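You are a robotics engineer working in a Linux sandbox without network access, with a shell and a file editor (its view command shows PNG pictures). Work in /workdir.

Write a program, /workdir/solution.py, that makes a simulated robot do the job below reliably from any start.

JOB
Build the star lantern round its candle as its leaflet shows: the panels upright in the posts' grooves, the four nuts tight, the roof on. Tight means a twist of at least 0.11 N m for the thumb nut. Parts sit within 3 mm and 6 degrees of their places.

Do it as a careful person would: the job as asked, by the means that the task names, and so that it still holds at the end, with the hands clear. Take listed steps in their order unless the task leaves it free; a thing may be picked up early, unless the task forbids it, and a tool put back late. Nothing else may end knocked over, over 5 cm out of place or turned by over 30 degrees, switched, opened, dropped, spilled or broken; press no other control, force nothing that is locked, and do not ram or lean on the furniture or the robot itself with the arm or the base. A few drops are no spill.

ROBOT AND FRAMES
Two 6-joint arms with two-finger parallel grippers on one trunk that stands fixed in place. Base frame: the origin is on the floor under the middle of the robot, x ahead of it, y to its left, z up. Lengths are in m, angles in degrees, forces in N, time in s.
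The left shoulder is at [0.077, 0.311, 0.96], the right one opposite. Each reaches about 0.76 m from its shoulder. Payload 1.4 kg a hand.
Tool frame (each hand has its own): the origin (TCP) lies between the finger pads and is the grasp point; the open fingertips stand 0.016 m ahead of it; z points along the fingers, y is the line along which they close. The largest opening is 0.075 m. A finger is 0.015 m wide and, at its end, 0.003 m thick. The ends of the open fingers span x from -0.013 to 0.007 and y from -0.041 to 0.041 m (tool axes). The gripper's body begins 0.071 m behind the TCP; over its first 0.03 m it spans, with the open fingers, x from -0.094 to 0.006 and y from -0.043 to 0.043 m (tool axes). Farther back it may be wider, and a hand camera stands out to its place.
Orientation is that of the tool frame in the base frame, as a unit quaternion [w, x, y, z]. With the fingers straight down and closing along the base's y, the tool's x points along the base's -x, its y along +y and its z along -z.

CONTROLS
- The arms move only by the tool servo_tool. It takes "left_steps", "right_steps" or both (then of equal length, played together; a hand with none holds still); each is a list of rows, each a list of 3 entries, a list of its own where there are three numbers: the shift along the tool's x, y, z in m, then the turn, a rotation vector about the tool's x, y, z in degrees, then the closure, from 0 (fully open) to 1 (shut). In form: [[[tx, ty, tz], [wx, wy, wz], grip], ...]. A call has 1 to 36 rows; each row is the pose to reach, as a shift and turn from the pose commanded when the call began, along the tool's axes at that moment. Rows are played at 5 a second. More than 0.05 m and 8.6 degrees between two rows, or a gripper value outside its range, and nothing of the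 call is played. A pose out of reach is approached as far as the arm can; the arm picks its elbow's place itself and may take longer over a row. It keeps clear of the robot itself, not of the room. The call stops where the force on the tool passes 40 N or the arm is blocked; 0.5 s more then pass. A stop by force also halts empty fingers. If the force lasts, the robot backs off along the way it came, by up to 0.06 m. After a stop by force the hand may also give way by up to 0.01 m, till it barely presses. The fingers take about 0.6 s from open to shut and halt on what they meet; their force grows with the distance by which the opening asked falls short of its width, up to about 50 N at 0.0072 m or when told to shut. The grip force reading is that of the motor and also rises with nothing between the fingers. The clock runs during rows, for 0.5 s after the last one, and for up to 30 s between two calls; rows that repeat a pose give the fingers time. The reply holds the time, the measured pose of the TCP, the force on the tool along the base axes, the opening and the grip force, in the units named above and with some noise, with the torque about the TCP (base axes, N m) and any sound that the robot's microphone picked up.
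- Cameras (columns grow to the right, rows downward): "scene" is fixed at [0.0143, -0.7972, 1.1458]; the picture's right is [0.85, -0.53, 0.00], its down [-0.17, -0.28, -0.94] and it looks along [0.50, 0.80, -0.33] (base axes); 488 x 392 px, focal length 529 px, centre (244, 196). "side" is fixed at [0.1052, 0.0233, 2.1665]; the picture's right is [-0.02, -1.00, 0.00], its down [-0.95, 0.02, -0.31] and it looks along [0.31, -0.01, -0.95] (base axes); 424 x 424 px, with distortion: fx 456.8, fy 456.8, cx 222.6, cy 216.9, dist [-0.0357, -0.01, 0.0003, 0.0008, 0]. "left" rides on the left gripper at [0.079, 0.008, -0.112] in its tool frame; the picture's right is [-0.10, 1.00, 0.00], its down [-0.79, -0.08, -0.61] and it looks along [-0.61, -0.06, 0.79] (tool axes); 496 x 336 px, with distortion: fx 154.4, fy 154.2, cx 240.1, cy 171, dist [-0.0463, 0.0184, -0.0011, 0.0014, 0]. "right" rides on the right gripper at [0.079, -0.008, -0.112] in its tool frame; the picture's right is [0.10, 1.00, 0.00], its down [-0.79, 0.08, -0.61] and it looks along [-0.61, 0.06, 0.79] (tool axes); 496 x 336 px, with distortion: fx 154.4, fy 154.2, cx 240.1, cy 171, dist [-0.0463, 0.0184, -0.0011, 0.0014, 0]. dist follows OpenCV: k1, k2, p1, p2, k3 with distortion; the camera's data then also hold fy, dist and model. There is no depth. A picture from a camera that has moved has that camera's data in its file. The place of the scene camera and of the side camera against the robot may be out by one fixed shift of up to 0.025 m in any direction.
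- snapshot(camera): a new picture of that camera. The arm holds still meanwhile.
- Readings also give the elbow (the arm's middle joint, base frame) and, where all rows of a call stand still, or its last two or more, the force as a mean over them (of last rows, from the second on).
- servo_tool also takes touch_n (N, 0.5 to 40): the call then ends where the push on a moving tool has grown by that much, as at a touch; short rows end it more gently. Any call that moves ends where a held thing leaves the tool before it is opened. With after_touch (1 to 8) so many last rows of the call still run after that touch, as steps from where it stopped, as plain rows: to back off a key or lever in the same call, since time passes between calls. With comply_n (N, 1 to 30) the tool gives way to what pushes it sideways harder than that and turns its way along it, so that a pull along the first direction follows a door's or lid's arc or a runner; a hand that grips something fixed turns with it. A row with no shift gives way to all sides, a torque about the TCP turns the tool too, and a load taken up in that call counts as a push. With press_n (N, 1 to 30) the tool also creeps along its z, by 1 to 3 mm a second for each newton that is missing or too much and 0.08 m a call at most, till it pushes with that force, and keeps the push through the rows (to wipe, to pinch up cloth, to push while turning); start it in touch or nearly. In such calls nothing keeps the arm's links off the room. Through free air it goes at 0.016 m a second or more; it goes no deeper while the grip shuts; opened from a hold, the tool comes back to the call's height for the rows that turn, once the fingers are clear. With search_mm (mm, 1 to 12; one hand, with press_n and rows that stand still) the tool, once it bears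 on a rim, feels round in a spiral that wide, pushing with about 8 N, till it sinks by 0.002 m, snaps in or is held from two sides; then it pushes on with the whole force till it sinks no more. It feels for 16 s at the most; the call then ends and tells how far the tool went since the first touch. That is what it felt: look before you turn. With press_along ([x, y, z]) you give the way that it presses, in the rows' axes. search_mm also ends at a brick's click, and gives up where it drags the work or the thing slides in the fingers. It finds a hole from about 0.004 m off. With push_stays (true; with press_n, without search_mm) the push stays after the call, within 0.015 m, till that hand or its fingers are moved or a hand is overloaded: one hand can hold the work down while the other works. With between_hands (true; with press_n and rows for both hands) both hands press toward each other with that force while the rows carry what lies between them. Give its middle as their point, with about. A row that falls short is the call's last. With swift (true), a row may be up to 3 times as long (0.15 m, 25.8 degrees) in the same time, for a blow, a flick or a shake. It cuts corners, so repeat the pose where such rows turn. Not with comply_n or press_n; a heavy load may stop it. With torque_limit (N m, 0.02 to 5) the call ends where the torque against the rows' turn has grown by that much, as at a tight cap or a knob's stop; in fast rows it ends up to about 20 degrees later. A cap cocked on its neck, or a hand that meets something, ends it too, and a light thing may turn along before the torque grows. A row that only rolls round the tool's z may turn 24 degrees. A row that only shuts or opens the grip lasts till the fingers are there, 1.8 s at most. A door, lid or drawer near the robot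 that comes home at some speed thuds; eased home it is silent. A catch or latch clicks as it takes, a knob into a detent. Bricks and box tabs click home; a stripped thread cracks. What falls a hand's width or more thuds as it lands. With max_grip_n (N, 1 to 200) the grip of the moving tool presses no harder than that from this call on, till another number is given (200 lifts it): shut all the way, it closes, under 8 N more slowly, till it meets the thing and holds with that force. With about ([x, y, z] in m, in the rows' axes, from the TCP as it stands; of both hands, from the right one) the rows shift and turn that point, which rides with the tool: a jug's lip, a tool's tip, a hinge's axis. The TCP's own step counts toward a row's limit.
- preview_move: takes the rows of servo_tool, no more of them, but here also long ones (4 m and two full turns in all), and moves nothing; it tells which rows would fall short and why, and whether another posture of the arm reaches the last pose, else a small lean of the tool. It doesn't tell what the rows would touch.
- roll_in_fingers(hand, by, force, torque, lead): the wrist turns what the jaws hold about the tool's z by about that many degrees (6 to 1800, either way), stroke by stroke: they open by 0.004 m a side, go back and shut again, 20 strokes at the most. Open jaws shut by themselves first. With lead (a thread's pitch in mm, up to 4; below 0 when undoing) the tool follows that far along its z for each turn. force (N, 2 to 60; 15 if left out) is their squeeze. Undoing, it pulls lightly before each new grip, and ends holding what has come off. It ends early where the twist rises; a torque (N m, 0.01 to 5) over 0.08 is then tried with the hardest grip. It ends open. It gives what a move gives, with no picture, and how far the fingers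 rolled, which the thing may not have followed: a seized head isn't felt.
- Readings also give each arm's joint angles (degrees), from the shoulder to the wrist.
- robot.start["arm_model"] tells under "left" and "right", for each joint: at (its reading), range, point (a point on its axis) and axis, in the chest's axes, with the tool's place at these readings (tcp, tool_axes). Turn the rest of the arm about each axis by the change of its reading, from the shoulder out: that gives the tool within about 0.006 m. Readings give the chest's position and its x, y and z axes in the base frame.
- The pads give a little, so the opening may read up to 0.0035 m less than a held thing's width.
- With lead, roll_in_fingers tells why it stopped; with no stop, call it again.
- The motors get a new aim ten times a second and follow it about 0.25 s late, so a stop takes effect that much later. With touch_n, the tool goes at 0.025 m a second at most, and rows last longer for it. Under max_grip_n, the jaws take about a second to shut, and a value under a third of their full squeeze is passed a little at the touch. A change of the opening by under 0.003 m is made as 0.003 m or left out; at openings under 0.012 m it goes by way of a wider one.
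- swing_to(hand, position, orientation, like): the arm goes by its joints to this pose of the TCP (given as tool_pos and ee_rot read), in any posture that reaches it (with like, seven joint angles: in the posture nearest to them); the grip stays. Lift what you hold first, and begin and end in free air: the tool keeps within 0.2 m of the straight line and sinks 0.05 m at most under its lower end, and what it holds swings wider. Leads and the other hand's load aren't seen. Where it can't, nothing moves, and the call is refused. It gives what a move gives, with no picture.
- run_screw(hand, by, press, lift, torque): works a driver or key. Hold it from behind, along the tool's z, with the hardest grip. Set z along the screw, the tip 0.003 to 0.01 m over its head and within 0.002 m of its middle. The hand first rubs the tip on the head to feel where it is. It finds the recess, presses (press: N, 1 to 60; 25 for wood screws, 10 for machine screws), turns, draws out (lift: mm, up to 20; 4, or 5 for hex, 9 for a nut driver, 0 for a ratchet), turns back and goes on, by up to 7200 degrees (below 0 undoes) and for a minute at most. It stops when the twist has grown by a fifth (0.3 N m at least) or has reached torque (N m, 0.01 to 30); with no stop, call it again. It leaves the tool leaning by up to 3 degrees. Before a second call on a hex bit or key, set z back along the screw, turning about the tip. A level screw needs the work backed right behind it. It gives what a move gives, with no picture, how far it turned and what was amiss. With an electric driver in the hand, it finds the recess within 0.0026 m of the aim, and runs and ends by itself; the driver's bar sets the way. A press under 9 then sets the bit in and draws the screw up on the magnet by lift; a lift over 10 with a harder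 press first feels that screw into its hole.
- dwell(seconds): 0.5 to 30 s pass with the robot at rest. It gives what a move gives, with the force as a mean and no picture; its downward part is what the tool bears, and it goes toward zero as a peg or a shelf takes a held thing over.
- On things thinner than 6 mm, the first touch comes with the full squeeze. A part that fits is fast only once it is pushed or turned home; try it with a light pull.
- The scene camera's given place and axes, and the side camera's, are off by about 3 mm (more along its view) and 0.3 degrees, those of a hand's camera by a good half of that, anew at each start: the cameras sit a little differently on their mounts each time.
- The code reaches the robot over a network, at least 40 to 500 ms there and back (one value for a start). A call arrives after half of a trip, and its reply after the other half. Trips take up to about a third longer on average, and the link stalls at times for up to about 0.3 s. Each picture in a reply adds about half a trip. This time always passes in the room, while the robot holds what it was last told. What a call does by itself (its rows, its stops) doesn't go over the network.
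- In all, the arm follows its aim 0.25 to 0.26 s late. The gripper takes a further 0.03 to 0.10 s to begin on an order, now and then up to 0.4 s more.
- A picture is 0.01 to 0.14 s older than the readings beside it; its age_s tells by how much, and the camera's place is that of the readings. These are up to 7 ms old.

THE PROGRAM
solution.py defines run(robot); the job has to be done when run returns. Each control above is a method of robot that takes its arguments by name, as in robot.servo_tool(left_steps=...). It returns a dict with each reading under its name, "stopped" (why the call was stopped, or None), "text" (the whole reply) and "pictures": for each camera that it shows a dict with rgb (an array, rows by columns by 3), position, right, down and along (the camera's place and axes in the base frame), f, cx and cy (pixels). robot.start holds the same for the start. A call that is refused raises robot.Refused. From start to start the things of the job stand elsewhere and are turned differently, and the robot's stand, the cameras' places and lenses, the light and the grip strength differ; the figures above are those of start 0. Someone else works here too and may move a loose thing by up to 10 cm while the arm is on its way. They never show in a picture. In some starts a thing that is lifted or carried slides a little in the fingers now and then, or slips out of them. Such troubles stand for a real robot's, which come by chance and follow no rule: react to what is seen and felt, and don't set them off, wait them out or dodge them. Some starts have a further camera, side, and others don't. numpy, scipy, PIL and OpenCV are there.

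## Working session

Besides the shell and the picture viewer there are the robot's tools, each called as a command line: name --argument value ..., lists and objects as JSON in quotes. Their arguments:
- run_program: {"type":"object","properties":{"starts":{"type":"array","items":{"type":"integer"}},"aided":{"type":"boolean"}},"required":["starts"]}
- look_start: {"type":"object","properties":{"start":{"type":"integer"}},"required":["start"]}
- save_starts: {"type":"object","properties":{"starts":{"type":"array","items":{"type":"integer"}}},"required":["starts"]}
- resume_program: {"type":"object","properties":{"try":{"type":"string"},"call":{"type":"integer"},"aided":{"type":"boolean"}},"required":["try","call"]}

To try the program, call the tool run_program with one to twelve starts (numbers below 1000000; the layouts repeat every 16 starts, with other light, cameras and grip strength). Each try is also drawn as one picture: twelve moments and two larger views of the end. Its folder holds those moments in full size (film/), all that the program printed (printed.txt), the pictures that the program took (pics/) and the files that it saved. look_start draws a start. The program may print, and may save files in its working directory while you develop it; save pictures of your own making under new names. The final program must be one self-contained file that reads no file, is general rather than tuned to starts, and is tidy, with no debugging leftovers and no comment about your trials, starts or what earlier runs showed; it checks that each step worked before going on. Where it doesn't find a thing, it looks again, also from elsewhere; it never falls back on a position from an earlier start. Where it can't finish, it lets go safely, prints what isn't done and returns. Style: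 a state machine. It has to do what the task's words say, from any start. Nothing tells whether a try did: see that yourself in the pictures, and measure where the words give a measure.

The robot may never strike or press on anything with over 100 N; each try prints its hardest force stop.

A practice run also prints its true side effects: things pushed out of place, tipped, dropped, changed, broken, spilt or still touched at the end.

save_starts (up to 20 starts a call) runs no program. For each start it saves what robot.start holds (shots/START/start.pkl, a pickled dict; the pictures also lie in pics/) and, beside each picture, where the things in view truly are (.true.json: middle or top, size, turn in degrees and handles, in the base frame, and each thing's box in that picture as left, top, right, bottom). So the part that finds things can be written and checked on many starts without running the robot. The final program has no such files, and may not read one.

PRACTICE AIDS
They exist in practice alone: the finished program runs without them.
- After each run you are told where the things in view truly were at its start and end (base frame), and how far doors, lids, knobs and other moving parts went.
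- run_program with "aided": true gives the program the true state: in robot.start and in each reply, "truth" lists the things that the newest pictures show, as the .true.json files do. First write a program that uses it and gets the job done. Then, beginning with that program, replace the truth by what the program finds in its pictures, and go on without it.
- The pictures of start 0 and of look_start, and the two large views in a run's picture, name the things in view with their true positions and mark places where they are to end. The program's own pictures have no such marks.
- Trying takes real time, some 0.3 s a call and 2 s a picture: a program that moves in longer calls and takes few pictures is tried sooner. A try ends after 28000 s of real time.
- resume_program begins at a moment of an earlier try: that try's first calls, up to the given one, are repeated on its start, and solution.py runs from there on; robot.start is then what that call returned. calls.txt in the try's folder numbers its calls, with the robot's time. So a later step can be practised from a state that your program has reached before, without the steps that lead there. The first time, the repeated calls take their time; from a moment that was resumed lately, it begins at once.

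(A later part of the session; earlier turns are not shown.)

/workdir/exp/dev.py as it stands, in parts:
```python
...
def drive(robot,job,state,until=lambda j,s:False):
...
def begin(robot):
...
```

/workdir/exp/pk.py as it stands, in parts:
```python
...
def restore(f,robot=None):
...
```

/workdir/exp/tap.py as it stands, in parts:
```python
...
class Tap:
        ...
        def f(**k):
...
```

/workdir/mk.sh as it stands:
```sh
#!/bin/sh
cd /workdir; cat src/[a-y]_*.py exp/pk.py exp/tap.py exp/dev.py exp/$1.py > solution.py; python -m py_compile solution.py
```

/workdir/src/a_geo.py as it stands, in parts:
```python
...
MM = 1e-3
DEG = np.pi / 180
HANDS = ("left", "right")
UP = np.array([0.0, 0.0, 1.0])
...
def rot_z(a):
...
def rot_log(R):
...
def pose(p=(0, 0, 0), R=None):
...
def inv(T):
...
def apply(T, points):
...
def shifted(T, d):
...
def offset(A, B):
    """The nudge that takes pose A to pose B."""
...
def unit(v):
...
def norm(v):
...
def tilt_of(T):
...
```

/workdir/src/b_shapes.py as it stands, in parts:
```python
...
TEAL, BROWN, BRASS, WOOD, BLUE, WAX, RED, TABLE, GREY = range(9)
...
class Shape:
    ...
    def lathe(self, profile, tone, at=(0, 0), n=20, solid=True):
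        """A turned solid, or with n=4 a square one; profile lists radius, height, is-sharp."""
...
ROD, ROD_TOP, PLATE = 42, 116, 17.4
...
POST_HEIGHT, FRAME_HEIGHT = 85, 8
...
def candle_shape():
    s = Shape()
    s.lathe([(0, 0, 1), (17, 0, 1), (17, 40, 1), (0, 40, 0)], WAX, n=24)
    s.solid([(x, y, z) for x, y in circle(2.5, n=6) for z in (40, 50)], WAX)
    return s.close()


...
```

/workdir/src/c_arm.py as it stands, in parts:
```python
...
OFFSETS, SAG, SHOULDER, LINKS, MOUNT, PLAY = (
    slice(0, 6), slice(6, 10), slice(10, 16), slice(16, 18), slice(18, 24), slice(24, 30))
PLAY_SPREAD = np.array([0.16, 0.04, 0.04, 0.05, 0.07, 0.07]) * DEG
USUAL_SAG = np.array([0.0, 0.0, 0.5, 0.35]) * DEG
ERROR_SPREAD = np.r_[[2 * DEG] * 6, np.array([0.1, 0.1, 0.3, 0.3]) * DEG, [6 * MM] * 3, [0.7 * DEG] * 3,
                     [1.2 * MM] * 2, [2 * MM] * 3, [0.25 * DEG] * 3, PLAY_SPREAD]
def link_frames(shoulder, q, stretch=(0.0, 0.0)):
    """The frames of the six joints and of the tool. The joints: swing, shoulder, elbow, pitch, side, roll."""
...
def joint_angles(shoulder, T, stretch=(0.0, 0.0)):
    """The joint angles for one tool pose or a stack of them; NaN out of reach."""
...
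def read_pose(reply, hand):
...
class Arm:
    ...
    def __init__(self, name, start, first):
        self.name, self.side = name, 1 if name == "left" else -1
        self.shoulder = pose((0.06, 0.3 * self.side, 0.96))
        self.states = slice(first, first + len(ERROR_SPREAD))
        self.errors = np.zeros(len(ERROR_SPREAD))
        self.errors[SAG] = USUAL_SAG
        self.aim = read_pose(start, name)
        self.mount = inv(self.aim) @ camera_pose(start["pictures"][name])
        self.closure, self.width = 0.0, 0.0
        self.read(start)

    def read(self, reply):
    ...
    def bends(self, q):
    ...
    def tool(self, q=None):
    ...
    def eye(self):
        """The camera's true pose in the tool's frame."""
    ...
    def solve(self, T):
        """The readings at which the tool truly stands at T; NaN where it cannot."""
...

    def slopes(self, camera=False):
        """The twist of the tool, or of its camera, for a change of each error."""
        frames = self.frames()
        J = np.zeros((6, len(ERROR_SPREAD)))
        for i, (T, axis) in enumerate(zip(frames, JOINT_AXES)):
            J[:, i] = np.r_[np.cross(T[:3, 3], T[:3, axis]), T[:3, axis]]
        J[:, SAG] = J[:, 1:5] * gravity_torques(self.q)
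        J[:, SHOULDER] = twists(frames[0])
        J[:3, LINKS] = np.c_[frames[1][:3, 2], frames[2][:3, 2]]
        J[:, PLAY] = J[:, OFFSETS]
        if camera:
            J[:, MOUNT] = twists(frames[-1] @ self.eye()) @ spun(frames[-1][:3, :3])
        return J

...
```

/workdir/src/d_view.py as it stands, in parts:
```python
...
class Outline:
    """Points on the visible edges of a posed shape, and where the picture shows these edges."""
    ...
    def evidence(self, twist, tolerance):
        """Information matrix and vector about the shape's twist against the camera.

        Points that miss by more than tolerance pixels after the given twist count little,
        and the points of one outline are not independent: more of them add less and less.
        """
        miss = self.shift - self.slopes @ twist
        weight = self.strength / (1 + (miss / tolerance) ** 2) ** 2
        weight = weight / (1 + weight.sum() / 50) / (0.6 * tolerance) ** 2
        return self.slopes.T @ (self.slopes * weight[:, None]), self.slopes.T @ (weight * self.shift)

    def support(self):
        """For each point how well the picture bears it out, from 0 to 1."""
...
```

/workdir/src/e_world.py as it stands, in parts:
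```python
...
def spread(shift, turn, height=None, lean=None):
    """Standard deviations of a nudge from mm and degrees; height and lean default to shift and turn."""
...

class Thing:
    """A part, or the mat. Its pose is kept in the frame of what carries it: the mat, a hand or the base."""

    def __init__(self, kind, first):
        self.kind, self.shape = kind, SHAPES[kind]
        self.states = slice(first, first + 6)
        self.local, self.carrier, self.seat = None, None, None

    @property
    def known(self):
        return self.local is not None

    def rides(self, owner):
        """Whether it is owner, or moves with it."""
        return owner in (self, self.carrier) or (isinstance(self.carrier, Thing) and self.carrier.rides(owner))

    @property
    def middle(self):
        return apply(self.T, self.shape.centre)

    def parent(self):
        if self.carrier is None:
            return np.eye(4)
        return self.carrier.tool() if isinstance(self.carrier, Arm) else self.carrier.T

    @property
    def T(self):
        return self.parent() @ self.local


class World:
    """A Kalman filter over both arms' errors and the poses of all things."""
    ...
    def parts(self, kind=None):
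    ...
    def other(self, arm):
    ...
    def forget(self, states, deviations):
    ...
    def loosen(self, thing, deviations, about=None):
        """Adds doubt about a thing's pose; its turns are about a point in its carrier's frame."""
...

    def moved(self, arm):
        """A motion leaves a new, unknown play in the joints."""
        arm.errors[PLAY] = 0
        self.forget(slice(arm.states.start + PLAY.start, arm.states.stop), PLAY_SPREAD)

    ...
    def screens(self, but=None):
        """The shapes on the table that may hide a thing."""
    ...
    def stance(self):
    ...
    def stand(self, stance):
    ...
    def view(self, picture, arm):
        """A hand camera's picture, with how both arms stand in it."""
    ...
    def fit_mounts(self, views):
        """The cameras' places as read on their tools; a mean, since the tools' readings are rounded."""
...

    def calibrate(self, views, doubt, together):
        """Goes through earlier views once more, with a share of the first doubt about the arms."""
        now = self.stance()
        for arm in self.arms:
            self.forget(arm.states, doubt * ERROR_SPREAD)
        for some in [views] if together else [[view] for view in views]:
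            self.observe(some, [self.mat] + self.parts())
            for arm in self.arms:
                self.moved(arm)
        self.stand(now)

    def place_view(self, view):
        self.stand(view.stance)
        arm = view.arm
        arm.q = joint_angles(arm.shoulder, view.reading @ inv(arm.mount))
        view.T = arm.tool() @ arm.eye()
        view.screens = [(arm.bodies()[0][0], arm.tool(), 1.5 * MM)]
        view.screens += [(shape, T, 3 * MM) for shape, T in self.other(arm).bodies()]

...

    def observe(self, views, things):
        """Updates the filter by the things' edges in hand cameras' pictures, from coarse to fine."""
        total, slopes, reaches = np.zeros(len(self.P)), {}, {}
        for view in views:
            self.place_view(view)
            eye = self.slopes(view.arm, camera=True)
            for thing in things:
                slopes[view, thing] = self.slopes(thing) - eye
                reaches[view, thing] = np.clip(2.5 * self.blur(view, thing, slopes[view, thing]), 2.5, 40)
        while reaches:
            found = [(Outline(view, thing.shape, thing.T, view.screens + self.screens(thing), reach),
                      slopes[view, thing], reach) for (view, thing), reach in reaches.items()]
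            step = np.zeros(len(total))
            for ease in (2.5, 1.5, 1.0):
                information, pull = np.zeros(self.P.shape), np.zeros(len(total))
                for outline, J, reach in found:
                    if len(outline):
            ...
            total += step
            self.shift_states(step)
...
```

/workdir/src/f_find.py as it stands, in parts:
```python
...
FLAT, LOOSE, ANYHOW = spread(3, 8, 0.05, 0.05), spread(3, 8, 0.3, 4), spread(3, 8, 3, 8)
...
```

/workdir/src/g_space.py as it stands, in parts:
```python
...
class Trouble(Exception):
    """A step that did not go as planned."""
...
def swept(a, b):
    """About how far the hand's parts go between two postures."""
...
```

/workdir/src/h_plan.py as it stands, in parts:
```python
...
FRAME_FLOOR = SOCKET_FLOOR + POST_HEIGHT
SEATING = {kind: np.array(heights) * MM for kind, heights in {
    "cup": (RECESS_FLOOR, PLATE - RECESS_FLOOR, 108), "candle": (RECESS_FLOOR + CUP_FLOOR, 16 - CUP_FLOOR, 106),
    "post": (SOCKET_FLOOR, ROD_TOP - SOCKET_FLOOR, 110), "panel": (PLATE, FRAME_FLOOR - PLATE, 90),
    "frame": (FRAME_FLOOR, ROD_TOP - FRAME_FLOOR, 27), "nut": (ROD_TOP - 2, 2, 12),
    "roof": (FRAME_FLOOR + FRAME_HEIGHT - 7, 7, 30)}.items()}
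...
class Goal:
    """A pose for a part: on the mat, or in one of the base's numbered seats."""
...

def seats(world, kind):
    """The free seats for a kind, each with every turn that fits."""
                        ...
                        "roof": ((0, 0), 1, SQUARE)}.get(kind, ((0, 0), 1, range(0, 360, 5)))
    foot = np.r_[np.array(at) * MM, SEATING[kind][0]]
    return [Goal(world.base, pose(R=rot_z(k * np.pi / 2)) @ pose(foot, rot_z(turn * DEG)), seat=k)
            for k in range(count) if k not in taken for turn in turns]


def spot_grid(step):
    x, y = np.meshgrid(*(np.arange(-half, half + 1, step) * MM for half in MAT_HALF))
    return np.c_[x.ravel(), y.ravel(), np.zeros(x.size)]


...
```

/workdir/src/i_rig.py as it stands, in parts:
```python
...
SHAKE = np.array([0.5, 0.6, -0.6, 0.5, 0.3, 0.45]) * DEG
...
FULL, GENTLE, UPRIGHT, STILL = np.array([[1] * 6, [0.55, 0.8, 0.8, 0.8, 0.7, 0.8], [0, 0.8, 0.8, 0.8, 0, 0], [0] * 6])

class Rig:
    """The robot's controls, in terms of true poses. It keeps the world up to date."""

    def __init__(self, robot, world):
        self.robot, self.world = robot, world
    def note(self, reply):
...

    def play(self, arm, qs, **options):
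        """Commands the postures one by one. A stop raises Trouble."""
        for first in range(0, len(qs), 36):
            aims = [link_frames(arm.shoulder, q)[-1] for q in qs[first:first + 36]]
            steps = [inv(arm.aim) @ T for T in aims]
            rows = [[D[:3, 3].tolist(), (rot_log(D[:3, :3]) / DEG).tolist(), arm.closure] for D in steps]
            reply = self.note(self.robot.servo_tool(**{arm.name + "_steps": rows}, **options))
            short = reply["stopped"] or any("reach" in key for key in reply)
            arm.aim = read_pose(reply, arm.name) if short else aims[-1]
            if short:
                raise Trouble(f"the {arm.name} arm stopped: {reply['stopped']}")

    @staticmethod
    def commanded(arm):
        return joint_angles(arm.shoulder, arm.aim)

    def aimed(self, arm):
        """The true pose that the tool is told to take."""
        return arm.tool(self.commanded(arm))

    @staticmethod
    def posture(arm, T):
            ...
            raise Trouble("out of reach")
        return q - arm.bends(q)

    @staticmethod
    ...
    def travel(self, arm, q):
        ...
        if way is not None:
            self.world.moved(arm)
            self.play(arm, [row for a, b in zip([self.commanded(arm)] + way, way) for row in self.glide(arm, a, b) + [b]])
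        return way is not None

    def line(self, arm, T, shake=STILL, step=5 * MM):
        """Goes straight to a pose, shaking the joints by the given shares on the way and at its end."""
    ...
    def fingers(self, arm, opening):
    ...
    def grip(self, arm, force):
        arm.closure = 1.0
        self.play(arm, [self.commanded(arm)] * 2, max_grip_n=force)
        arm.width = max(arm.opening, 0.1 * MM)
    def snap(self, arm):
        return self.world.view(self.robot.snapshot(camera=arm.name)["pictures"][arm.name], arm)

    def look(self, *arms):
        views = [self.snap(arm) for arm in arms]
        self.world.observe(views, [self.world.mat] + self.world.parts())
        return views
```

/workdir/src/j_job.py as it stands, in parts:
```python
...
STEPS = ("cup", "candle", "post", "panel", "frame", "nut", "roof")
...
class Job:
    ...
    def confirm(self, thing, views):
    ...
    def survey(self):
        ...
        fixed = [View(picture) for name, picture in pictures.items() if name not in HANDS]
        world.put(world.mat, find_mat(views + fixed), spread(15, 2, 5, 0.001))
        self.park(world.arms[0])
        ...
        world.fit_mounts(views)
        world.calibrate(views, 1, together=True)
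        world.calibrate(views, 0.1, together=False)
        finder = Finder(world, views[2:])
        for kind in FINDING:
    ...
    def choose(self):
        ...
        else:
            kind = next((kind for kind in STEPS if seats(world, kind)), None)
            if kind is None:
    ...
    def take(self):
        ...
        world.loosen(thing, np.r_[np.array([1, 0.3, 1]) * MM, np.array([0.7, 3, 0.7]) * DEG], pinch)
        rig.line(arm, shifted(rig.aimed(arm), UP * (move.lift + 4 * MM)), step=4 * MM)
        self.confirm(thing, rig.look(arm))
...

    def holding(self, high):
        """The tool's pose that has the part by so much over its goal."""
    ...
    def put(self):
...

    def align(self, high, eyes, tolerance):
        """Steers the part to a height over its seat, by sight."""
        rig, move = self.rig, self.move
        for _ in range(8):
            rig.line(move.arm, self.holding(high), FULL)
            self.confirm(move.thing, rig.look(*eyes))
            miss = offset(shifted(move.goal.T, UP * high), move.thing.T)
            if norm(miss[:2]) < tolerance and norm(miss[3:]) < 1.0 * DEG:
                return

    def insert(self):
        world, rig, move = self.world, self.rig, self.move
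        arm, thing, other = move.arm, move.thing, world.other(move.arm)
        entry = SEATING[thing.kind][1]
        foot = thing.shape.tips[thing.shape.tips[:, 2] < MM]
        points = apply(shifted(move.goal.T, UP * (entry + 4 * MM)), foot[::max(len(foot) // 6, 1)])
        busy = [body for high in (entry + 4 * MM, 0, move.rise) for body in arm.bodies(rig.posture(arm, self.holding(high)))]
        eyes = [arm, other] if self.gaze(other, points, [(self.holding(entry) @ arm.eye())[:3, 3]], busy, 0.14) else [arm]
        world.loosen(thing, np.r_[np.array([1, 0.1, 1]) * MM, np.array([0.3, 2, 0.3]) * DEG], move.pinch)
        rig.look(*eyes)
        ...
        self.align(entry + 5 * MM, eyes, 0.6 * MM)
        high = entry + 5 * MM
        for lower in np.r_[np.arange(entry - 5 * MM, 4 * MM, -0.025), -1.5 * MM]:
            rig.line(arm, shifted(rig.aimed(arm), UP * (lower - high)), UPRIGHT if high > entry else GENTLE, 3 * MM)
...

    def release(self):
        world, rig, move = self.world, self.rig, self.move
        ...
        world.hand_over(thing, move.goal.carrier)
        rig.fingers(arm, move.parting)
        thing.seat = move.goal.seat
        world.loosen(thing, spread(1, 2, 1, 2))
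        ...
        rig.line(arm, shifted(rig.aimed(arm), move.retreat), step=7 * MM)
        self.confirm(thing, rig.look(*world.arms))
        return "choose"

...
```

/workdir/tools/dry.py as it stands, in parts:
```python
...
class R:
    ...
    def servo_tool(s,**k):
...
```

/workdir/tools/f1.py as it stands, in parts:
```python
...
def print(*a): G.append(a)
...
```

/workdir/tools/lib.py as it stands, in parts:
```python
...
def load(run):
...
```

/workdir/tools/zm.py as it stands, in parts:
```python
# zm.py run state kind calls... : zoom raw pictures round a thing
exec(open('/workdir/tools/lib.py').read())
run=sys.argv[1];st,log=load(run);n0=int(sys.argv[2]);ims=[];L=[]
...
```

```bash
cd /workdir && export OMP_NUM_THREADS=1 OPENBLAS_NUM_THREADS=1 && python - <<'E'
s=open('src/e_world.py').read()
a=s.index("    def calibrate(self");b=s.index("    def place_view")
s=s[:a]+'''    def calibrate(self, batches, reach):
        """Goes through batches of earlier views, with all the first doubt about the arms and the mat."""
        now = self.stance()
        self.forget(self.mat.states, MAT_DOUBT)
        for arm in self.arms:
            self.forget(arm.states, ERROR_SPREAD)
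        for views in batches:
            self.observe(views, reach)
            for arm in self.arms:
                self.moved(arm)
        self.stand(now)

'''+s[b:]
s=s.replace('''    def observe(self, views, things):
        """Updates the filter by the things' edges in hand cameras' pictures, from coarse to fine."""''','''    def observe(self, views, widest=40):
        """Updates the filter by the things' edges in hand cameras' pictures, from coarse to fine."""''')
s=s.replace("            for thing in things:\n","            for thing in [self.mat] + self.parts():\n").replace("slopes[view, thing]), 2.5, 40)","slopes[view, thing]), 3, widest)")
s=s.replace('class Thing:','MAT_DOUBT = spread(15, 2, 5, 0.001)\n\n\nclass Thing:')
open('src/e_world.py','w').write(s)
s=open('src/i_rig.py').read()
s=s.replace("self.world.observe(views, [self.world.mat] + self.world.parts())","self.world.observe(views)")
open('src/i_rig.py','w').write(s)
s=open('src/j_job.py').read()
s=s.replace("spread(15, 2, 5, 0.001)","MAT_DOUBT").replace('''        world.calibrate(views, 1, together=True)
        world.calibrate(views, 0.1, together=False)
''','''        world.calibrate([views], 40)
        world.calibrate([[view] for view in views], 4)
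''').replace("        world.calibrate(views, 0.1, together=False)\n","        world.calibrate([[view] for view in views], 4)\n")
open('src/j_job.py','w').write(s)
E
cat > tools/d2.py <<'E'
exec(open('/workdir/tools/lib.py').read())
if os.environ.get('X'): exec(os.environ['X'])
for run in sys.argv[1:]:
    st,log=load(run);cps=sorted(int(f[-8:-4]) for f in glob.glob(f'/workdir/runs/{run}/s0*.pkl'))
    old=restore(f'/workdir/runs/{run}/s{cps[0]:04d}.pkl')[0].world
    w=World(st);V=[w.view(st['pictures'][a.name],a) for a in w.arms]
    for name,k,r in log[:cps[0]]:
        if name=='snapshot': V.append(w.view(r['pictures'][k['camera']],w.arms[HANDS.index(k['camera'])]))
        else: [x.read(r) for x in w.arms]
    w.put(w.mat,old.mat.T,MAT_DOUBT);w.fit_mounts(V);w.calibrate([V],40);w.calibrate([[v] for v in V],4)
    for t,o in zip(w.things[1:],old.things[1:]):
        if o.known: w.put(t,w.mat.T@o.local,FLAT/2 if tilt_of(o.local)<.003 else ANYHOW/2)
    w.calibrate([[v] for v in V],4)
    print([np.degrees(a.errors[:10]).round(2) for a in w.arms],[(a.errors[10:13]*1e3).round(1) for a in w.arms],[(a.errors[16:21]*1e3).round(1) for a in w.arms])
    PLAY_SPREAD0=PLAY_SPREAD;PLAY_SPREAD=np.array([.2,.1,.1,.12,.15,.15])*DEG
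    for a,b in zip(cps,cps[1:]):
        job,state=restore(f'/workdir/runs/{run}/s{a:04d}.pkl')
        if state not in('choose','take'): continue
        for t,o in zip(w.things[1:],job.world.things[1:]):
            if o.known and norm(t.local[:3,3]-(inv(job.world.mat.T)@o.T)[:3,3])>.01: w.put(t,w.mat.T@inv(job.world.mat.T)@o.T,spread(1,1,.3,.2))
        for n in range(a,b):
            name,k,r=log[n]
            if 'max_grip_n' in k: break
            if name!='snapshot':
                for x in w.arms:
                    x.read(r)
                    if x.name+'_steps' in k: w.moved(x)
                continue
            arm=w.arms[HANDS.index(k['camera'])];v=w.view(r['pictures'][arm.name],arm);T0=v.T.copy();P=w.P.copy();M0=w.mat.T
            w.observe([v])
            sup=np.concatenate([Outline(v,t.shape,t.T,v.screens+w.screens(t),1.5).support() for t in w.parts()])
            print(n+1,arm.name[0],'q',np.degrees(arm.q).round(0),'play',np.degrees(arm.errors[PLAY]).round(2),'cam',(offset(inv(M0)@T0,inv(w.mat.T)@v.T)*([1e3]*3+[57.3]*3)).round(1),'sup %.2f'%sup.mean())
    print([np.degrees(a.errors[:10]).round(2) for a in w.arms],[(a.errors[10:13]*1e3).round(1) for a in w.arms],[(a.errors[16:21]*1e3).round(1) for a in w.arms])
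    PLAY_SPREAD=PLAY_SPREAD0
E
python tools/d2.py 010_start25 010_start16
```

```text
[array([ 0.22,  0.03, -0.33, -0.12,  2.26, -2.6 ,  0.06, -0.03,  0.42,  0.87]), array([-0.45,  1.13,  1.37, -1.04, -1.5 ,  3.74,  0.  , -0.03,  0.61,  0.83])] [array([-0.7,  6. , -7.2]), array([ 0.7, -5.3,  6.6])] [array([ 0.7, -0.1, -2.4, -1.3,  1.1]), array([ 0. , -0.5, -0.8, -0.5, -0.8])]
37 r q [ 33.  45.  77.  21.   1. -48.] play [-0.15  0.08 -0.03 -0.1  -0.17 -0.03] cam [ 3.3  0.5 -1.4  0.1  0.1 -0. ] sup 0.35
39 r q [33. 28. 97. 37. 26. 88.] play [ 0.01  0.02  0.01 -0.06 -0.    0.08] cam [-0.1  0.3 -0.3  0.1 -0.1 -0.1] sup 0.43
42 r q [26. 48. 55. 77.  1. 77.] play [ 0.11 -0.02  0.    0.06  0.04  0.02] cam [-0.7  0.7  0.1 -0.1  0.   0.1] sup 0.42
44 r q [26. 50. 62. 67.  1. 77.] play [-0.06  0.    0.06  0.03  0.02 -0.  ] cam [-0.1 -0.5 -0.3 -0.1  0.1 -0.1] sup 0.41
56 r q [41. 37. 98. 44. 25. 86.] play [ 0.21  0.03  0.02 -0.12  0.1   0.08] cam [-1.1  0.9 -0.8 -0.  -0.2  0.1] sup 0.41
58 r q [ 36.  27. 131. -35.  -3.  -6.] play [ 0.03 -0.08 -0.06 -0.09 -0.11 -0.07] cam [ 1.1  0.9  0.9  0.2 -0.3  0.2] sup 0.41
62 l q [-45.  38.  89.  35.   1.  11.] play [ 0.02 -0.02  0.04  0.02 -0.11  0.01] cam [-1.3  1.5  0.2  0.1 -0.   0. ] sup 0.40
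64 l q [-45.  45.  89.  28.   2.  11.] play [-0.09  0.03 -0.   -0.02 -0.08  0.05] cam [-0.2 -0.4 -0.3  0.1 -0.1 -0.1] sup 0.38
95 l q [-11.  22. 117.  22.  22.  44.] play [-0.22 -0.1   0.08 -0.06 -0.12  0.04] cam [-0.4 -1.   0.3  0.1 -0.2 -0.2] sup 0.41
97 l q [-14.  15. 144. -32.  -7. -46.] play [-0.13 -0.11 -0.03 -0.06 -0.19  0.23] cam [ 0.3 -0.3  0.5  0.3 -0.4 -0.1] sup 0.36
101 l q [-15.  31.  98.  51.  -2.  88.] play [ 0.1  -0.07 -0.    0.1  -0.07 -0.16] cam [-0.6  0.8  0.7  0.1  0.   0.3] sup 0.42
103 l q [-15.  37. 101.  43.  -2.  88.] play [ 0.1  -0.03 -0.04  0.12  0.01 -0.07] cam [-0.2  0.7  0.4  0.   0.1  0.2] sup 0.40
[array([ 0.24,  0.  ,  0.25, -0.79,  2.27, -2.62,  0.06, -0.02,  0.3 ,  0.92]), array([-0.4 ,  0.46,  0.41,  0.38, -1.47,  3.74,  0.03, -0.04,  0.58,  0.85])] [array([-1.1,  6. , -2.4]), array([ 1. , -5.3, -0. ])] [array([ 0.1, -0.4, -2.5, -1.2,  1. ]), array([ 1.5,  0.4, -0.7, -0.7, -0.8])]
[array([ 0.39, -0.36,  1.17, -0.1 ,  0.98,  2.82,  0.04, -0.17,  0.73,  0.97]), array([ 0.34,  0.19,  0.5 , -1.44, -0.37,  5.06,  0.06, -0.08,  0.44,  0.94])] [array([ 0.2,  3.4, -3.6]), array([-0.4, -3.2,  1.7])] [array([ 1.3,  0.4, -1. ,  0.4, -0.1]), array([-0. , -1. , -0. ,  0.1, -4.1])]
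37 l q [-32.  38.  96.  26.  24.  39.] play [ 0.12 -0.01  0.   -0.04 -0.04  0.07] cam [-0.3  1.6  0.3 -0.  -0.1  0.1] sup 0.35
39 l q [-32.  40. 136. -69.  -3. -49.] play [-0.16 -0.09 -0.09 -0.11 -0.21  0.14] cam [ 2.2 -2.5  1.5 -0.2 -0.7  0.1] sup 0.26
43 l q [-35.  54.  64.  62.  -0.  60.] play [ 0.03  0.    0.    0.17 -0.   -0.08] cam [-0.2  0.3  0.2  0.1  0.2  0.1] sup 0.40
45 l q [-35.  58.  68.  55.  -0.  61.] play [ 0.01  0.01  0.04  0.09  0.05 -0.05] cam [-0.5  0.3 -0.3  0.1  0.2  0.1] sup 0.39
58 r q [10. 45. 67. 33. -3. -9.] play [-0.16  0.04 -0.03 -0.07 -0.05 -0.08] cam [ 1.3 -1.3 -0.3 -0.  -0.1 -0.1] sup 0.46
60 r q [21. 37. 91. -0. 30. 44.] play [-0.01  0.04 -0.01 -0.06  0.11 -0.03] cam [ 0.8  0.1 -0.7 -0.1 -0.1 -0.1] sup 0.57
63 r q [17. 49. 53. 69. -0. -6.] play [ 0.17 -0.04  0.01  0.05 -0.   -0.03] cam [-0.5  1.   0.3 -0.   0.   0.2] sup 0.44
65 r q [17. 52. 58. 61. -0. -6.] play [ 0.04 -0.06  0.05  0.02  0.02 -0.  ] cam [-0.7  0.1  0.3 -0.  -0.   0. ] sup 0.43
77 r q [ 30.  37. 102.   6.  -2.  37.] play [-0.01 -0.04  0.08 -0.13  0.03 -0.08] cam [-0.9 -0.7 -0.2 -0.  -0.1  0. ] sup 0.45
79 r q [ 29.  38. 103.   6. -28. -54.] play [ 0.08 -0.07  0.02 -0.01  0.04 -0.08] cam [-0.3  0.4  0.5 -0.  -0.1  0.1] sup 0.41
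83 l q [-44.  49.  71.  42.  -4. -15.] play [-0.12  0.02  0.    0.04 -0.04 -0.15] cam [-0.9 -0.8 -0.2  0.   0.   0. ] sup 0.39
85 l q [-44.  56.  68.  38.  -4. -15.] play [-0.21  0.07  0.02  0.   -0.03 -0.1 ] cam [-1.4 -1.1 -0.6  0.1  0.1 -0.1] sup 0.36
[array([ 0.38, -0.4 ,  0.95, -0.48,  0.89,  2.85,  0.06, -0.06,  0.59,  1.05]), array([ 0.32, -0.06,  0.52, -1.09, -0.38,  5.05,  0.07, -0.13,  0.42,  0.97])] [array([ 0.4,  3.3, -1.4]), array([-0.6, -3.1,  0. ])] [array([ 0.3,  0.4, -0.9,  0.5, -0.5]), array([ 0.2,  0.1,  0.3,  0.2, -3.6])]
```

```bash
cd /workdir && export OMP_NUM_THREADS=1 OPENBLAS_NUM_THREADS=1 && sed -n 38,50p runs/010_start25/calls.txt | tr '\n' ';'; python - <<'E'
def sub(f,*pairs):
    s=open(f).read()
    for a,b in pairs:
        assert s.count(a)==1,(f,a,s.count(a))
        s=s.replace(a,b)
    open(f,'w').write(s)
open('tools/ed.py','w').write('''def sub(f,*pairs):
    import glob
    f=glob.glob(f"/workdir/src/{f}_*.py")[0] if len(f)==1 else f
    s=open(f).read()
    for a,b in pairs:
        assert s.count(a)==1,(f,a,s.count(a))
        s=s.replace(a,b)
    open(f,"w").write(s)
def cut(f,a,b,new):
    import glob
    f=glob.glob(f"/workdir/src/{f}_*.py")[0] if len(f)==1 else f
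    s=open(f).read();i=s.index(a);j=s.index(b,i) if b else len(s)
    open(f,"w").write(s[:i]+new+s[j:])
''')
exec(open('tools/ed.py').read())
sub('b',("s.lathe([(0, 0, 1), (17, 0, 1), (17, 40, 1), (0, 40, 0)], WAX, n=24)","s.lathe([(0, 0, 0), (15.9, 0, 0), (17, 1.1, 0), (17, 38.9, 0), (15.9, 40, 0), (0, 40, 0)], WAX, n=24)"))
sub('c',("PLAY_SPREAD = np.array([0.16, 0.04, 0.04, 0.05, 0.07, 0.07]) * DEG","PLAY_SPREAD = np.array([0.16, 0.06, 0.06, 0.09, 0.1, 0.1]) * DEG"),
("USUAL_SAG = np.array([0.0, 0.0, 0.5, 0.35]) * DEG","USUAL_SAG = np.array([0.05, -0.03, 0.5, 0.9]) * DEG"),
("np.array([0.1, 0.1, 0.3, 0.3]) * DEG","np.array([0.04, 0.08, 0.2, 0.2]) * DEG"),
("        self.closure, self.width = 0.0, 0.0\n","        self.closure, self.width, self.droop = 0.0, 0.0, np.zeros(6)\n"))
sub('d',('''        and the points of one outline are not independent: more of them add less and less.
''','''        and the points of one outline are not independent: more of them add less and less,
        and the light may widen or shift it as a whole.
'''),('''        return self.slopes.T @ (self.slopes * weight[:, None]), self.slopes.T @ (weight * self.shift)
''','''        columns = np.c_[self.slopes, self.shift, 0.35 * self.rim, 0.1 * self.across]
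        A = columns.T @ (columns * weight[:, None])
        A = A[:6, :7] - A[:6, 7:] @ np.linalg.solve(A[7:, 7:] + np.eye(3), A[7:, :7])
        return A[:, :6], A[:, 6]
'''))
cut('e','    def moved(self','    def slopes','''    def moved(self, arm, kept=np.zeros(6)):
        """A motion keeps these shares of the play in the joints, and adds a new, unknown one."""
        states = slice(arm.states.start + PLAY.start, arm.states.stop)
        arm.errors[PLAY] *= kept
        self.P[states, :] *= kept[:, None]
        self.P[:, states] *= kept
        self.P[states, states] += np.diag((1 - kept ** 2) * PLAY_SPREAD ** 2)

''')
cut('i','    def play(self','    @staticmethod\n    def posture','''    def play(self, arm, qs, **options):
        """Commands the postures one by one, allowing for the droop under a load. A stop raises Trouble."""
        for first in range(0, len(qs), 36):
            aims = [link_frames(arm.shoulder, q + arm.droop)[-1] for q in qs[first:first + 36]]
            steps = [inv(arm.aim) @ T for T in aims]
            rows = [[D[:3, 3].tolist(), (rot_log(D[:3, :3]) / DEG).tolist(), arm.closure] for D in steps]
            reply = self.note(self.robot.servo_tool(**{arm.name + "_steps": rows}, **options))
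            short = reply["stopped"] or any("reach" in key for key in reply)
            arm.aim = read_pose(reply, arm.name) if short else aims[-1]
            if short:
                raise Trouble(f"the {arm.name} arm stopped: {reply['stopped']}")

    @staticmethod
    def commanded(arm):
        return joint_angles(arm.shoulder, arm.aim) - arm.droop

    def aimed(self, arm):
        """The true pose that the tool is told to take."""
        return arm.tool(self.commanded(arm) + arm.errors[PLAY] * LASTING)

''')
sub('i',("        return q - arm.bends(q)\n","        return q - arm.bends(q) - arm.errors[PLAY] * LASTING\n"),
("\n\n\nclass Rig:","\nLASTING = np.array([0, 1, 1, 1, 1, 1])\n\n\nclass Rig:"),
('''        self.world.moved(arm)
        self.play(arm, qs + np.outer(sizes * (-1) ** np.arange(len(sizes)), shake * SHAKE))
''','''        self.world.moved(arm, np.exp(-swept(qs[-1], arm.q) / 0.15) * np.r_[0.95 * (shake is UPRIGHT), [0.97] * 5])
        self.play(arm, qs + np.outer(sizes * (-1) ** np.arange(len(sizes)), shake * SHAKE))

    def weigh(self, arm, trust):
        """Takes a share of what the joints fall short after a shake in free air as their droop."""
        arm.droop = arm.droop + trust * (self.commanded(arm) - arm.q) * [0, 1, 1, 1, 1, 0]
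'''))
sub('h',('''    foot = np.r_[np.array(at) * MM, SEATING[kind][0]]
''','''    foot = np.r_[np.array(at) * MM, SEATING[kind][0]]
    if kind in ("candle", "roof") and not taken.count(0):
        under = [thing for thing in world.parts("cup" if kind == "candle" else "frame") if thing.seat == 0]
        return [Goal(thing, pose(foot - UP * SEATING[thing.kind][0], rot_z(turn * DEG)), seat=0)
                for thing in under for turn in turns] or [None]
    if kind == "panel":
        posts = {post.seat: post for post in world.parts("post")}
        return [Grooves(world.base, posts[k], posts[(k + 1) % 4], turn) for k in range(4) if k not in taken for turn in turns]
'''),('''def seats(world, kind):''','''class Grooves(Goal):
    """A panel's seat, which lies as the two posts stand."""

    def __init__(self, base, one, other, turn):
        super().__init__(base, pose(-UP * (FRAME_FLOOR - PLATE) * MM, rot_z(turn * DEG)), seat=one.seat)
        self.one, self.other = one, other

    @property
    def T(self):
        a, b = apply(self.one.T, np.array([7, 0, POST_HEIGHT]) * MM), apply(self.other.T, np.array([0, 7, POST_HEIGHT]) * MM)
        across = unit(np.cross(UP, b - a))
        return pose((a + b) / 2, np.c_[np.cross(across, UP), across, UP]) @ self.local


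def seats(world, kind):'''))
cut('j','        rig.line(arm, shifted(rig.aimed(arm), UP * (move.lift','    def holding','''        lifted = shifted(arm.tool(), UP * move.lift)
        rig.line(arm, shifted(lifted, 4 * MM * UP), step=4 * MM)
        for _ in range(3):
            rig.line(arm, lifted, UPRIGHT)
            rig.weigh(arm, 0.8)
            if arm.tool()[2, 3] > lifted[2, 3] - 3 * MM:
                break
        rig.look(arm)
        return "carry"

''')
cut('j','    def align(self','    def insert','''    def align(self, high, eyes, tolerance):
        """Steers the part to a height over its seat, by sight."""
        rig, move, shake = self.rig, self.move, FULL
        arm = move.arm
        for attempt in range(7):
            T = self.holding(high)
            if shake is UPRIGHT:
                q = np.where(UPRIGHT > 0, rig.posture(arm, T), rig.commanded(arm))
                T = arm.tool(q + arm.errors[PLAY] * LASTING)
            rig.line(arm, T, shake)
            rig.weigh(arm, 1 / (attempt + 2))
            rig.look(*eyes)
            miss = offset(shifted(move.goal.T, UP * high), move.thing.T)
            ahead, aside = (rot_z(-arm.q[0]) @ miss[:3])[:2]
            shake = UPRIGHT if abs(aside) < 0.7 * tolerance and norm(miss[3:]) < 0.8 * DEG else FULL
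            if shake is UPRIGHT and np.hypot(ahead, aside) < tolerance:
                return

''')
cut('j','        high = entry + 5 * MM\n','    def release','''        high = (thing.T - move.goal.T)[2, 3]
        top, start = rig.aimed(arm), arm.tool()[2, 3] - high
        for lower in np.r_[np.arange(entry - 7 * MM, 4 * MM, -0.025), -2 * MM]:
            rig.line(arm, shifted(top, UP * (lower - high)), UPRIGHT if lower > entry - 8 * MM else GENTLE, 3 * MM)
            world.loosen(world.base, spread(0.5, 0.5, 0, 0))
            world.loosen(thing, np.r_[np.array([0.3, 0.1, 0.3]) * MM, np.array([0.3, 1, 0.3]) * DEG], move.pinch)
            rig.look(*eyes)
            if arm.tool()[2, 3] - start > max(lower, 0) + 3.5 * MM:
                raise Trouble(f"the {thing.kind} does not go in")
        return "release"

''')
sub('j',("        rig.fingers(arm, move.parting)\n","        arm.droop = np.zeros(6)\n        rig.play(arm, [arm.q])\n        rig.fingers(arm, move.parting)\n"),
("        self.confirm(thing, rig.look(*world.arms))\n","        rig.look(*world.arms)\n"),
("kind for kind in STEPS if seats(world, kind)","kind for kind in STEPS if sum(thing.seat is not None for thing in world.parts(kind)) < World.KIT.count(kind)"))
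sub('h',(" or [None]",""),(" and not taken.count(0)",""))
E
cat > exp/r1.py <<'E'
def run(robot):
    robot,job,state=begin(robot)
    drive(robot,job,state,lambda j,s:s=='inspect' and sum(t.seat is not None for t in j.world.parts('post'))==2)
E
./mk.sh r1
```

```text
38 119.8 s servo_tool;39 120.0 s snapshot;40 121.8 s servo_tool;41 126.2 s servo_tool;42 126.4 s snapshot;43 131.7 s servo_tool;44 131.9 s snapshot;45 133.6 s servo_tool;46 135.6 s servo_tool;47 135.9 s snapshot;48 142.2 s servo_tool;49 142.4 s snapshot;50 146.9 s servo_tool;
```

run_program --starts '[16,25]' --aided true

```text
start 16: the program ran to its end; ended at 224 s after 84 calls; force stops 0; side effects: none; picture: runs/011_start16/film.png
truly, at the start (base frame, m): lantern base middle [0.569, -0.149, 0.807], turned -121.0 degrees; candle cup middle [0.43, -0.051, 0.757], turned -159.0 degrees; battery candle middle [0.412, 0.316, 0.769], turned -164.0 degrees; grooved post middle [0.515, 0.16, 0.791], turned -90.0 degrees; star panel middle [0.514, 0.27, 0.793], turned -90.0 degrees; grooved post middle [0.515, 0.1, 0.791], turned 0.0 degrees; star panel middle [0.556, 0.27, 0.793], turned -90.0 degrees; grooved post middle [0.59, 0.16, 0.791], turned -90.0 degrees; star panel middle [0.598, 0.27, 0.793], turned -90.0 degrees; grooved post middle [0.59, 0.1, 0.791], turned -180.0 degrees; star panel middle [0.64, 0.27, 0.793], turned -90.0 degrees; top frame middle [0.605, -0.32, 0.762], turned -90.0 degrees; lantern roof middle [0.43, -0.422, 0.769], turned -155.0 degrees; thumb nut middle [0.44, -0.296, 0.757], turned 120.0 degrees; thumb nut middle [0.46, -0.118, 0.757], turned -100.0 degrees; thumb nut middle [0.459, 0.073, 0.757], turned 152.0 degrees
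truly, at the end (base frame, m): lantern base middle [0.41, 0.087, 0.807], turned -89.0 degrees; candle cup middle [0.43, -0.051, 0.757], turned -159.0 degrees; battery candle middle [0.412, 0.316, 0.769], turned -164.0 degrees; grooved post middle [0.515, 0.16, 0.791], turned -90.0 degrees; star panel middle [0.514, 0.27, 0.793], turned -90.0 degrees; grooved post middle [0.515, 0.1, 0.791], turned 0.0 degrees; star panel middle [0.556, 0.27, 0.793], turned -90.0 degrees; grooved post middle [0.59, 0.16, 0.791], turned -90.0 degrees; star panel middle [0.598, 0.27, 0.793], turned -90.0 degrees; grooved post middle [0.59, 0.1, 0.791], turned 180.0 degrees; star panel middle [0.64, 0.27, 0.793], turned -90.0 degrees; top frame middle [0.605, -0.32, 0.762], turned -90.0 degrees; lantern roof middle [0.43, -0.422, 0.769], turned -156.0 degrees; thumb nut middle [0.44, -0.296, 0.757], turned 120.0 degrees; thumb nut middle [0.46, -0.118, 0.757], turned -100.0 degrees; thumb nut middle [0.415, 0.221, 0.757], turned -68.0 degrees

start 25: the program ran to its end; ended at 451 s after 182 calls; force stops 0; side effects: lantern post0 is still touched; picture: runs/011_start25/film.png
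truly, at the start (base frame, m): lantern base middle [0.498, -0.019, 0.807], turned 95.0 degrees; candle cup middle [0.385, -0.02, 0.757], turned -132.0 degrees; battery candle middle [0.438, 0.251, 0.769], turned 114.0 degrees; grooved post middle [0.514, 0.154, 0.791], turned -91.0 degrees; star panel middle [0.515, 0.264, 0.793], turned -91.0 degrees; grooved post middle [0.513, 0.094, 0.791], turned -1.0 degrees; star panel middle [0.557, 0.263, 0.793], turned -91.0 degrees; grooved post middle [0.589, 0.153, 0.791], turned -91.0 degrees; star panel middle [0.599, 0.263, 0.793], turned -91.0 degrees; grooved post middle [0.588, 0.093, 0.791], turned 179.0 degrees; star panel middle [0.641, 0.262, 0.793], turned -91.0 degrees; top frame middle [0.594, -0.327, 0.762], turned -91.0 degrees; lantern roof middle [0.538, -0.2, 0.771], turned -101.0 degrees; thumb nut middle [0.386, -0.326, 0.757], turned -59.0 degrees; thumb nut middle [0.453, -0.156, 0.757], turned 114.0 degrees; thumb nut middle [0.553, 0.091, 0.757], turned -18.0 degrees
truly, at the end (base frame, m): lantern base middle [0.408, 0.096, 0.807], turned 89.0 degrees; candle cup middle [0.408, 0.096, 0.771], turned -117.0 degrees; battery candle middle [0.408, 0.096, 0.786], turned -87.0 degrees; grooved post middle [0.366, 0.138, 0.81], turned -90.0 degrees; star panel middle [0.515, 0.264, 0.793], turned -91.0 degrees; grooved post middle [0.513, 0.094, 0.791], turned -1.0 degrees; star panel middle [0.557, 0.263, 0.793], turned -91.0 degrees; grooved post middle [0.589, 0.153, 0.791], turned -91.0 degrees; star panel middle [0.599, 0.263, 0.793], turned -91.0 degrees; grooved post middle [0.588, 0.093, 0.791], turned 179.0 degrees; star panel middle [0.641, 0.262, 0.793], turned -91.0 degrees; top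 frame middle [0.594, -0.327, 0.762], turned -91.0 degrees; lantern roof middle [0.538, -0.2, 0.771], turned -101.0 degrees; thumb nut middle [0.386, -0.326, 0.757], turned -59.0 degrees; thumb nut middle [0.453, -0.156, 0.757], turned 114.0 degrees; thumb nut middle [0.553, 0.091, 0.757], turned -18.0 degrees
```

```bash
cd /workdir && grep -v guess runs/011_start25/out.txt | sed 's/ base\[.*//' | cut -c1-200 | tail -n +18; echo; tail -22 runs/011_start16/out.txt | cut -c1-200
```

```text
#60 t=167 r=302 inspect cup
   look#62 r m[0.43 0.74] d[144]
   look#64 r m[0.51 0.71] d[141]
#64 t=180 r=322 plan cup
#64 t=180 r=323 take cup left seat=0 at[385 -19 758] tilt0 yaw-0 tool 18/18 slant0 open52
   look#68 l m[0.39 0.67] d[191] grasp[-0.9 1.3 -47.4 -0.0 -0.3 -0.1]
   look#70 l m[0.38 0.62] d[150] grasp[-0.4 0.8 -1.1 0.1 -0.1 0.3]
   look#74 l m[0.37 0.63] d[152] goal[-22.5 -115.9 -4.1 -0.4 -0.3 -15.1] inhand[-1.0 -0.1 1.8 -0.2 -0.8 0.1] aim[-0.3 0.1 -0.1] F[-1 1 -0] gap38.9
#74 t=206 r=370 carry cup
#75 t=212 r=381 insert cup
   look#78 lr m[0.45 0.74] d[149 185] goal[-2.2 0.6 113.1 0.7 0.6 -0.3] inhand[0.3 -0.1 0.1 -0.3 0.7 0.0] aim[-0.6 -0.4 2.9] F[-1 -1 -0] gap38.9
   look#81 lr m[0.25 0.48] d[149 212] goal[0.8 -1.2 25.8 0.1 -0.5 -0.2] inhand[0.3 -0.1 -0.0 -0.3 0.4 0.0] aim[0.5 -1.1 2.5] F[-0 0 1] gap38.9
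   look#84 lr m[0.20 0.33] d[149 223] goal[-0.4 0.5 8.0 -0.1 -0.1 0.1] inhand[0.3 -0.1 0.0 -0.4 0.2 0.0] aim[0.1 0.6 -0.0] F[1 -0 -0] gap38.9
   look#87 lr m[0.19 0.34] d[149 222] goal[0.5 -0.0 9.1 -0.2 -0.1 0.1] inhand[0.3 -0.1 0.0 -0.3 0.1 0.0] aim[0.3 0.3 0.4] F[-1 0 -0] gap38.9
   look#90 lr m[0.05 0.36] d[149 226] goal[1.0 -0.5 2.1 -0.9 -1.0 0.1] inhand[-0.1 -0.1 -0.1 -0.3 -0.9 0.0] aim[0.6 -0.1 4.1] F[1 -0 2] gap38.7
#90 t=241 r=456 release cup
   look#95 lr m[0.48 0.42] d[238 227] goal[0.1 0.1 1.1 -0.8 -1.5 -0.0]
#95 t=248 r=473 choose cup
#95 t=248 r=473 inspect candle
   look#98 l m[0.55 0.84] d[140]
   look#100 l m[0.60 0.91] d[159]
#100 t=269 r=502 plan candle
#100 t=269 r=502 take candle left seat=0 at[439 252 775] tilt0 yaw-4 tool 0/2 slant0 open46
   look#104 l m[0.50 0.79] d[191] grasp[1.4 0.3 -47.5 -0.4 -0.1 -0.4]
   look#106 l m[0.36 0.50] d[149] grasp[1.0 0.2 -0.1 0.0 -0.0 -0.0]
   look#110 l m[0.47 0.56] d[149] goal[30.3 155.2 -6.0 1.1 -2.2 -158.7] inhand[-1.5 -0.1 0.3 0.1 -1.4 -0.0] aim[0.5 0.2 -0.1] F[1 -0 0] gap32.8
#110 t=294 r=547 carry candle
#112 t=307 r=568 insert candle
   look#115 lr m[0.58 0.85] d[149 218] goal[0.3 0.3 110.1 -1.8 0.5 0.1] inhand[-0.6 -0.0 -0.1 0.1 0.5 -0.0] aim[1.0 1.1 3.0] F[1 -0 1] gap32.8
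   look#118 lr m[0.52 0.82] d[149 216] goal[1.9 0.4 37.4 -0.6 -0.1 0.2] inhand[-0.6 -0.0 0.0 0.0 0.4 0.0] aim[1.9 0.9 3.3] F[0 -1 1] gap32.8
   look#121 lr m[0.61 0.82] d[149 220] goal[0.9 0.9 19.3 -0.1 -0.1 0.1] inhand[-0.6 -0.1 0.1 0.0 0.4 0.0] aim[0.8 0.7 0.0] F[-0 0 0] gap32.8
   look#124 lr m[0.62 0.81] d[149 219] goal[-0.5 0.4 18.6 -0.0 0.1 0.1] inhand[-0.7 -0.1 0.2 0.0 0.3 0.1] aim[-0.1 0.4 -0.2] F[-2 0 1] gap32.8
   look#127 lr m[0.60 0.80] d[149 218] goal[0.7 -0.3 18.6 0.0 -0.1 0.0] inhand[-0.7 -0.1 0.2 0.0 0.2 0.1] aim[0.6 -0.2 -0.3] F[1 0 0] gap32.8
   look#130 lr m[0.61 0.80] d[149 219] goal[-0.5 0.4 17.5 0.2 0.2 0.1] inhand[-0.7 -0.1 0.2 0.0 0.2 0.2] aim[0.1 0.3 -1.1] F[0 -0 -0] gap32.8
   look#133 lr m[0.61 0.79] d[149 219] goal[0.0 0.3 17.9 0.2 0.1 -0.1] inhand[-0.7 -0.1 0.3 0.1 0.2 0.2] aim[0.2 0.3 -1.0] F[0 -0 0] gap32.8
   look#136 lr m[0.54 0.77] d[149 220] goal[1.4 -0.0 9.8 0.6 -0.9 -0.1] inhand[-1.1 -0.1 0.3 0.1 -0.6 0.1] aim[1.0 -0.3 1.8] F[0 -0 0] gap32.8
   look#139 lr m[0.47 0.76] d[149 223] goal[0.3 0.3 0.8 0.6 -1.0 -0.1] inhand[-1.1 -0.2 0.4 0.1 -0.9 0.1] aim[0.1 -0.5 1.7] F[-1 1 0] gap32.8
#139 t=352 r=686 release candle
   look#144 lr m[0.61 0.76] d[237 224] goal[0.0 0.8 -0.1 0.7 0.9 -0.1]
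#144 t=359 r=710 choose candle
#144 t=359 r=710 inspect post
   look#147 l m[0.51 0.76] d[192]
   look#150 l m[0.43 0.84] d[192]
#150 t=380 r=740 plan post
#150 t=380 r=740 take post left seat=3 at[518 146 792] tilt0 yaw-90 tool 6/6 slant0 open32
   look#153 l m[0.51 0.75] d[209] grasp[0.6 0.5 -47.3 0.0 -0.0 -0.6]
   look#155 l m[0.55 0.79] d[165] grasp[0.5 0.7 0.3 -0.1 -0.1 0.1]
   look#159 l m[0.53 0.83] d[165] goal[147.5 13.3 -5.7 0.3 0.3 -0.5] inhand[-0.5 -0.0 -0.0 0.0 0.2 0.0] aim[0.1 -0.6 -0.5] F[2 -0 -0] gap19.8
#159 t=401 r=793 carry post
#160 t=406 r=812 insert post
   look#164 lr m[0.46 0.79] d[165 181] goal[-0.2 -0.8 114.4 -0.5 -0.1 -0.5] inhand[-0.3 -0.2 -0.4 0.2 0.1 0.7] aim[0.1 -0.5 4.1] F[-1 2 -0] gap19.8
   look#167 lr m[0.47 0.79] d[165 182] goal[0.2 0.1 108.6 -0.2 0.1 -0.2] inhand[-0.3 -0.3 -0.5 0.2 0.1 0.9] aim[0.4 0.5 0.9] F[-5 3 -2] gap19.8
   look#170 lr m[0.46 0.80] d[165 183] goal[0.7 -0.4 95.8 -0.3 -0.1 -0.3] inhand[-0.3 -0.2 -0.5 0.2 0.0 1.1] aim[0.8 0.2 1.7] F[1 1 1] gap19.8
   look#173 lr m[0.48 0.82] d[165 187] goal[0.3 -0.3 71.0 -0.2 -0.1 -0.4] inhand[-0.4 -0.2 -0.5 0.2 0.0 1.3] aim[0.4 0.4 1.8] F[1 -1 -0] gap19.8
   look#176 lr m[0.51 0.83] d[165 194] goal[-0.4 -0.1 44.8 -0.2 -0.0 -0.5] inhand[-0.4 -0.2 -0.6 0.3 0.1 1.4] aim[-0.0 0.3 0.7] F[-2 0 -1] gap19.8
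   look#179 lr m[0.55 0.82] d[165 204] goal[-0.0 -0.2 20.9 -0.2 -0.1 -0.6] inhand[-0.3 -0.2 -0.7 0.2 0.0 1.4] aim[0.3 0.1 1.6] F[-1 1 -0] gap19.8
   look#182 lr m[0.55 0.81] d[164 212] goal[-0.1 -0.2 4.4 -0.4 -0.1 -0.6] inhand[-0.5 -0.3 -1.0 0.3 -0.1 1.4] aim[0.1 0.0 6.7] F[-1 0 2] gap19.8
Traceback (most recent call last):
  File "solution.py", line 1937, in drive
    try: state=job.step(state) if hasattr(job,'step') else getattr(job,state)()
                                                           ~~~~~~~~~~~~~~~~~~^^
  File "solution.py", line 1822, in insert
    raise Trouble(f"the {thing.kind} does not go in")
<run_path>.Trouble: the post does not go in

end 182 insert

   look#74 r m[0.28 0.86] d[217] goal[-2.4 1.1 16.1 -0.2 0.2 0.1] inhand[0.7 0.8 2.2 -0.3 0.4 -0.3] aim[-1.9 1.0 1.5] F[-1 -0 -2] gap4.1 base[-41.4 -4.4 112.9 43.2 169.6]
#75 t=210 r=382 release base
   look#80 lr m[0.30 0.79] d[432 244] goal[-2.3 -2.1 0.7 0.1 -0.1 0.8] base[-122.4 116.0 0.7 90.8 0.1]
#80 t=214 r=395 choose base
#80 t=214 r=395 inspect cup
   look#82 r m[0.32 0.62] d[139] base[-122.9 116.0 0.7 90.8 0.2]
   look#84 r m[0.24 0.55] d[145] base[-123.0 116.3 0.5 90.8 0.2]
guess cup [-0.106 -0.024] 2 61 0.33 0.58 True True
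guess cup [-0.102 -0.008] 4 -74 0.09 0.37 True True
guess cup [-0.09 -0.02] 4 -61 0.04 0.4 True True
guess cup [-0.118 -0.012] 8 -71 0.06 0.39 False True
guess cup [-0.11 -0.04] 1 -104 0.02 0.3 True True
guess cup [-0.122 -0.028] 7 -54 0.1 0.45 False True
Traceback (most recent call last):
  File "solution.py", line 1937, in drive
    try: state=job.step(state) if hasattr(job,'step') else getattr(job,state)()
                                                           ~~~~~~~~~~~~~~~~~~^^
  File "solution.py", line 1719, in inspect
    raise Trouble("lost")
<run_path>.Trouble: lost

end 84 inspect
```

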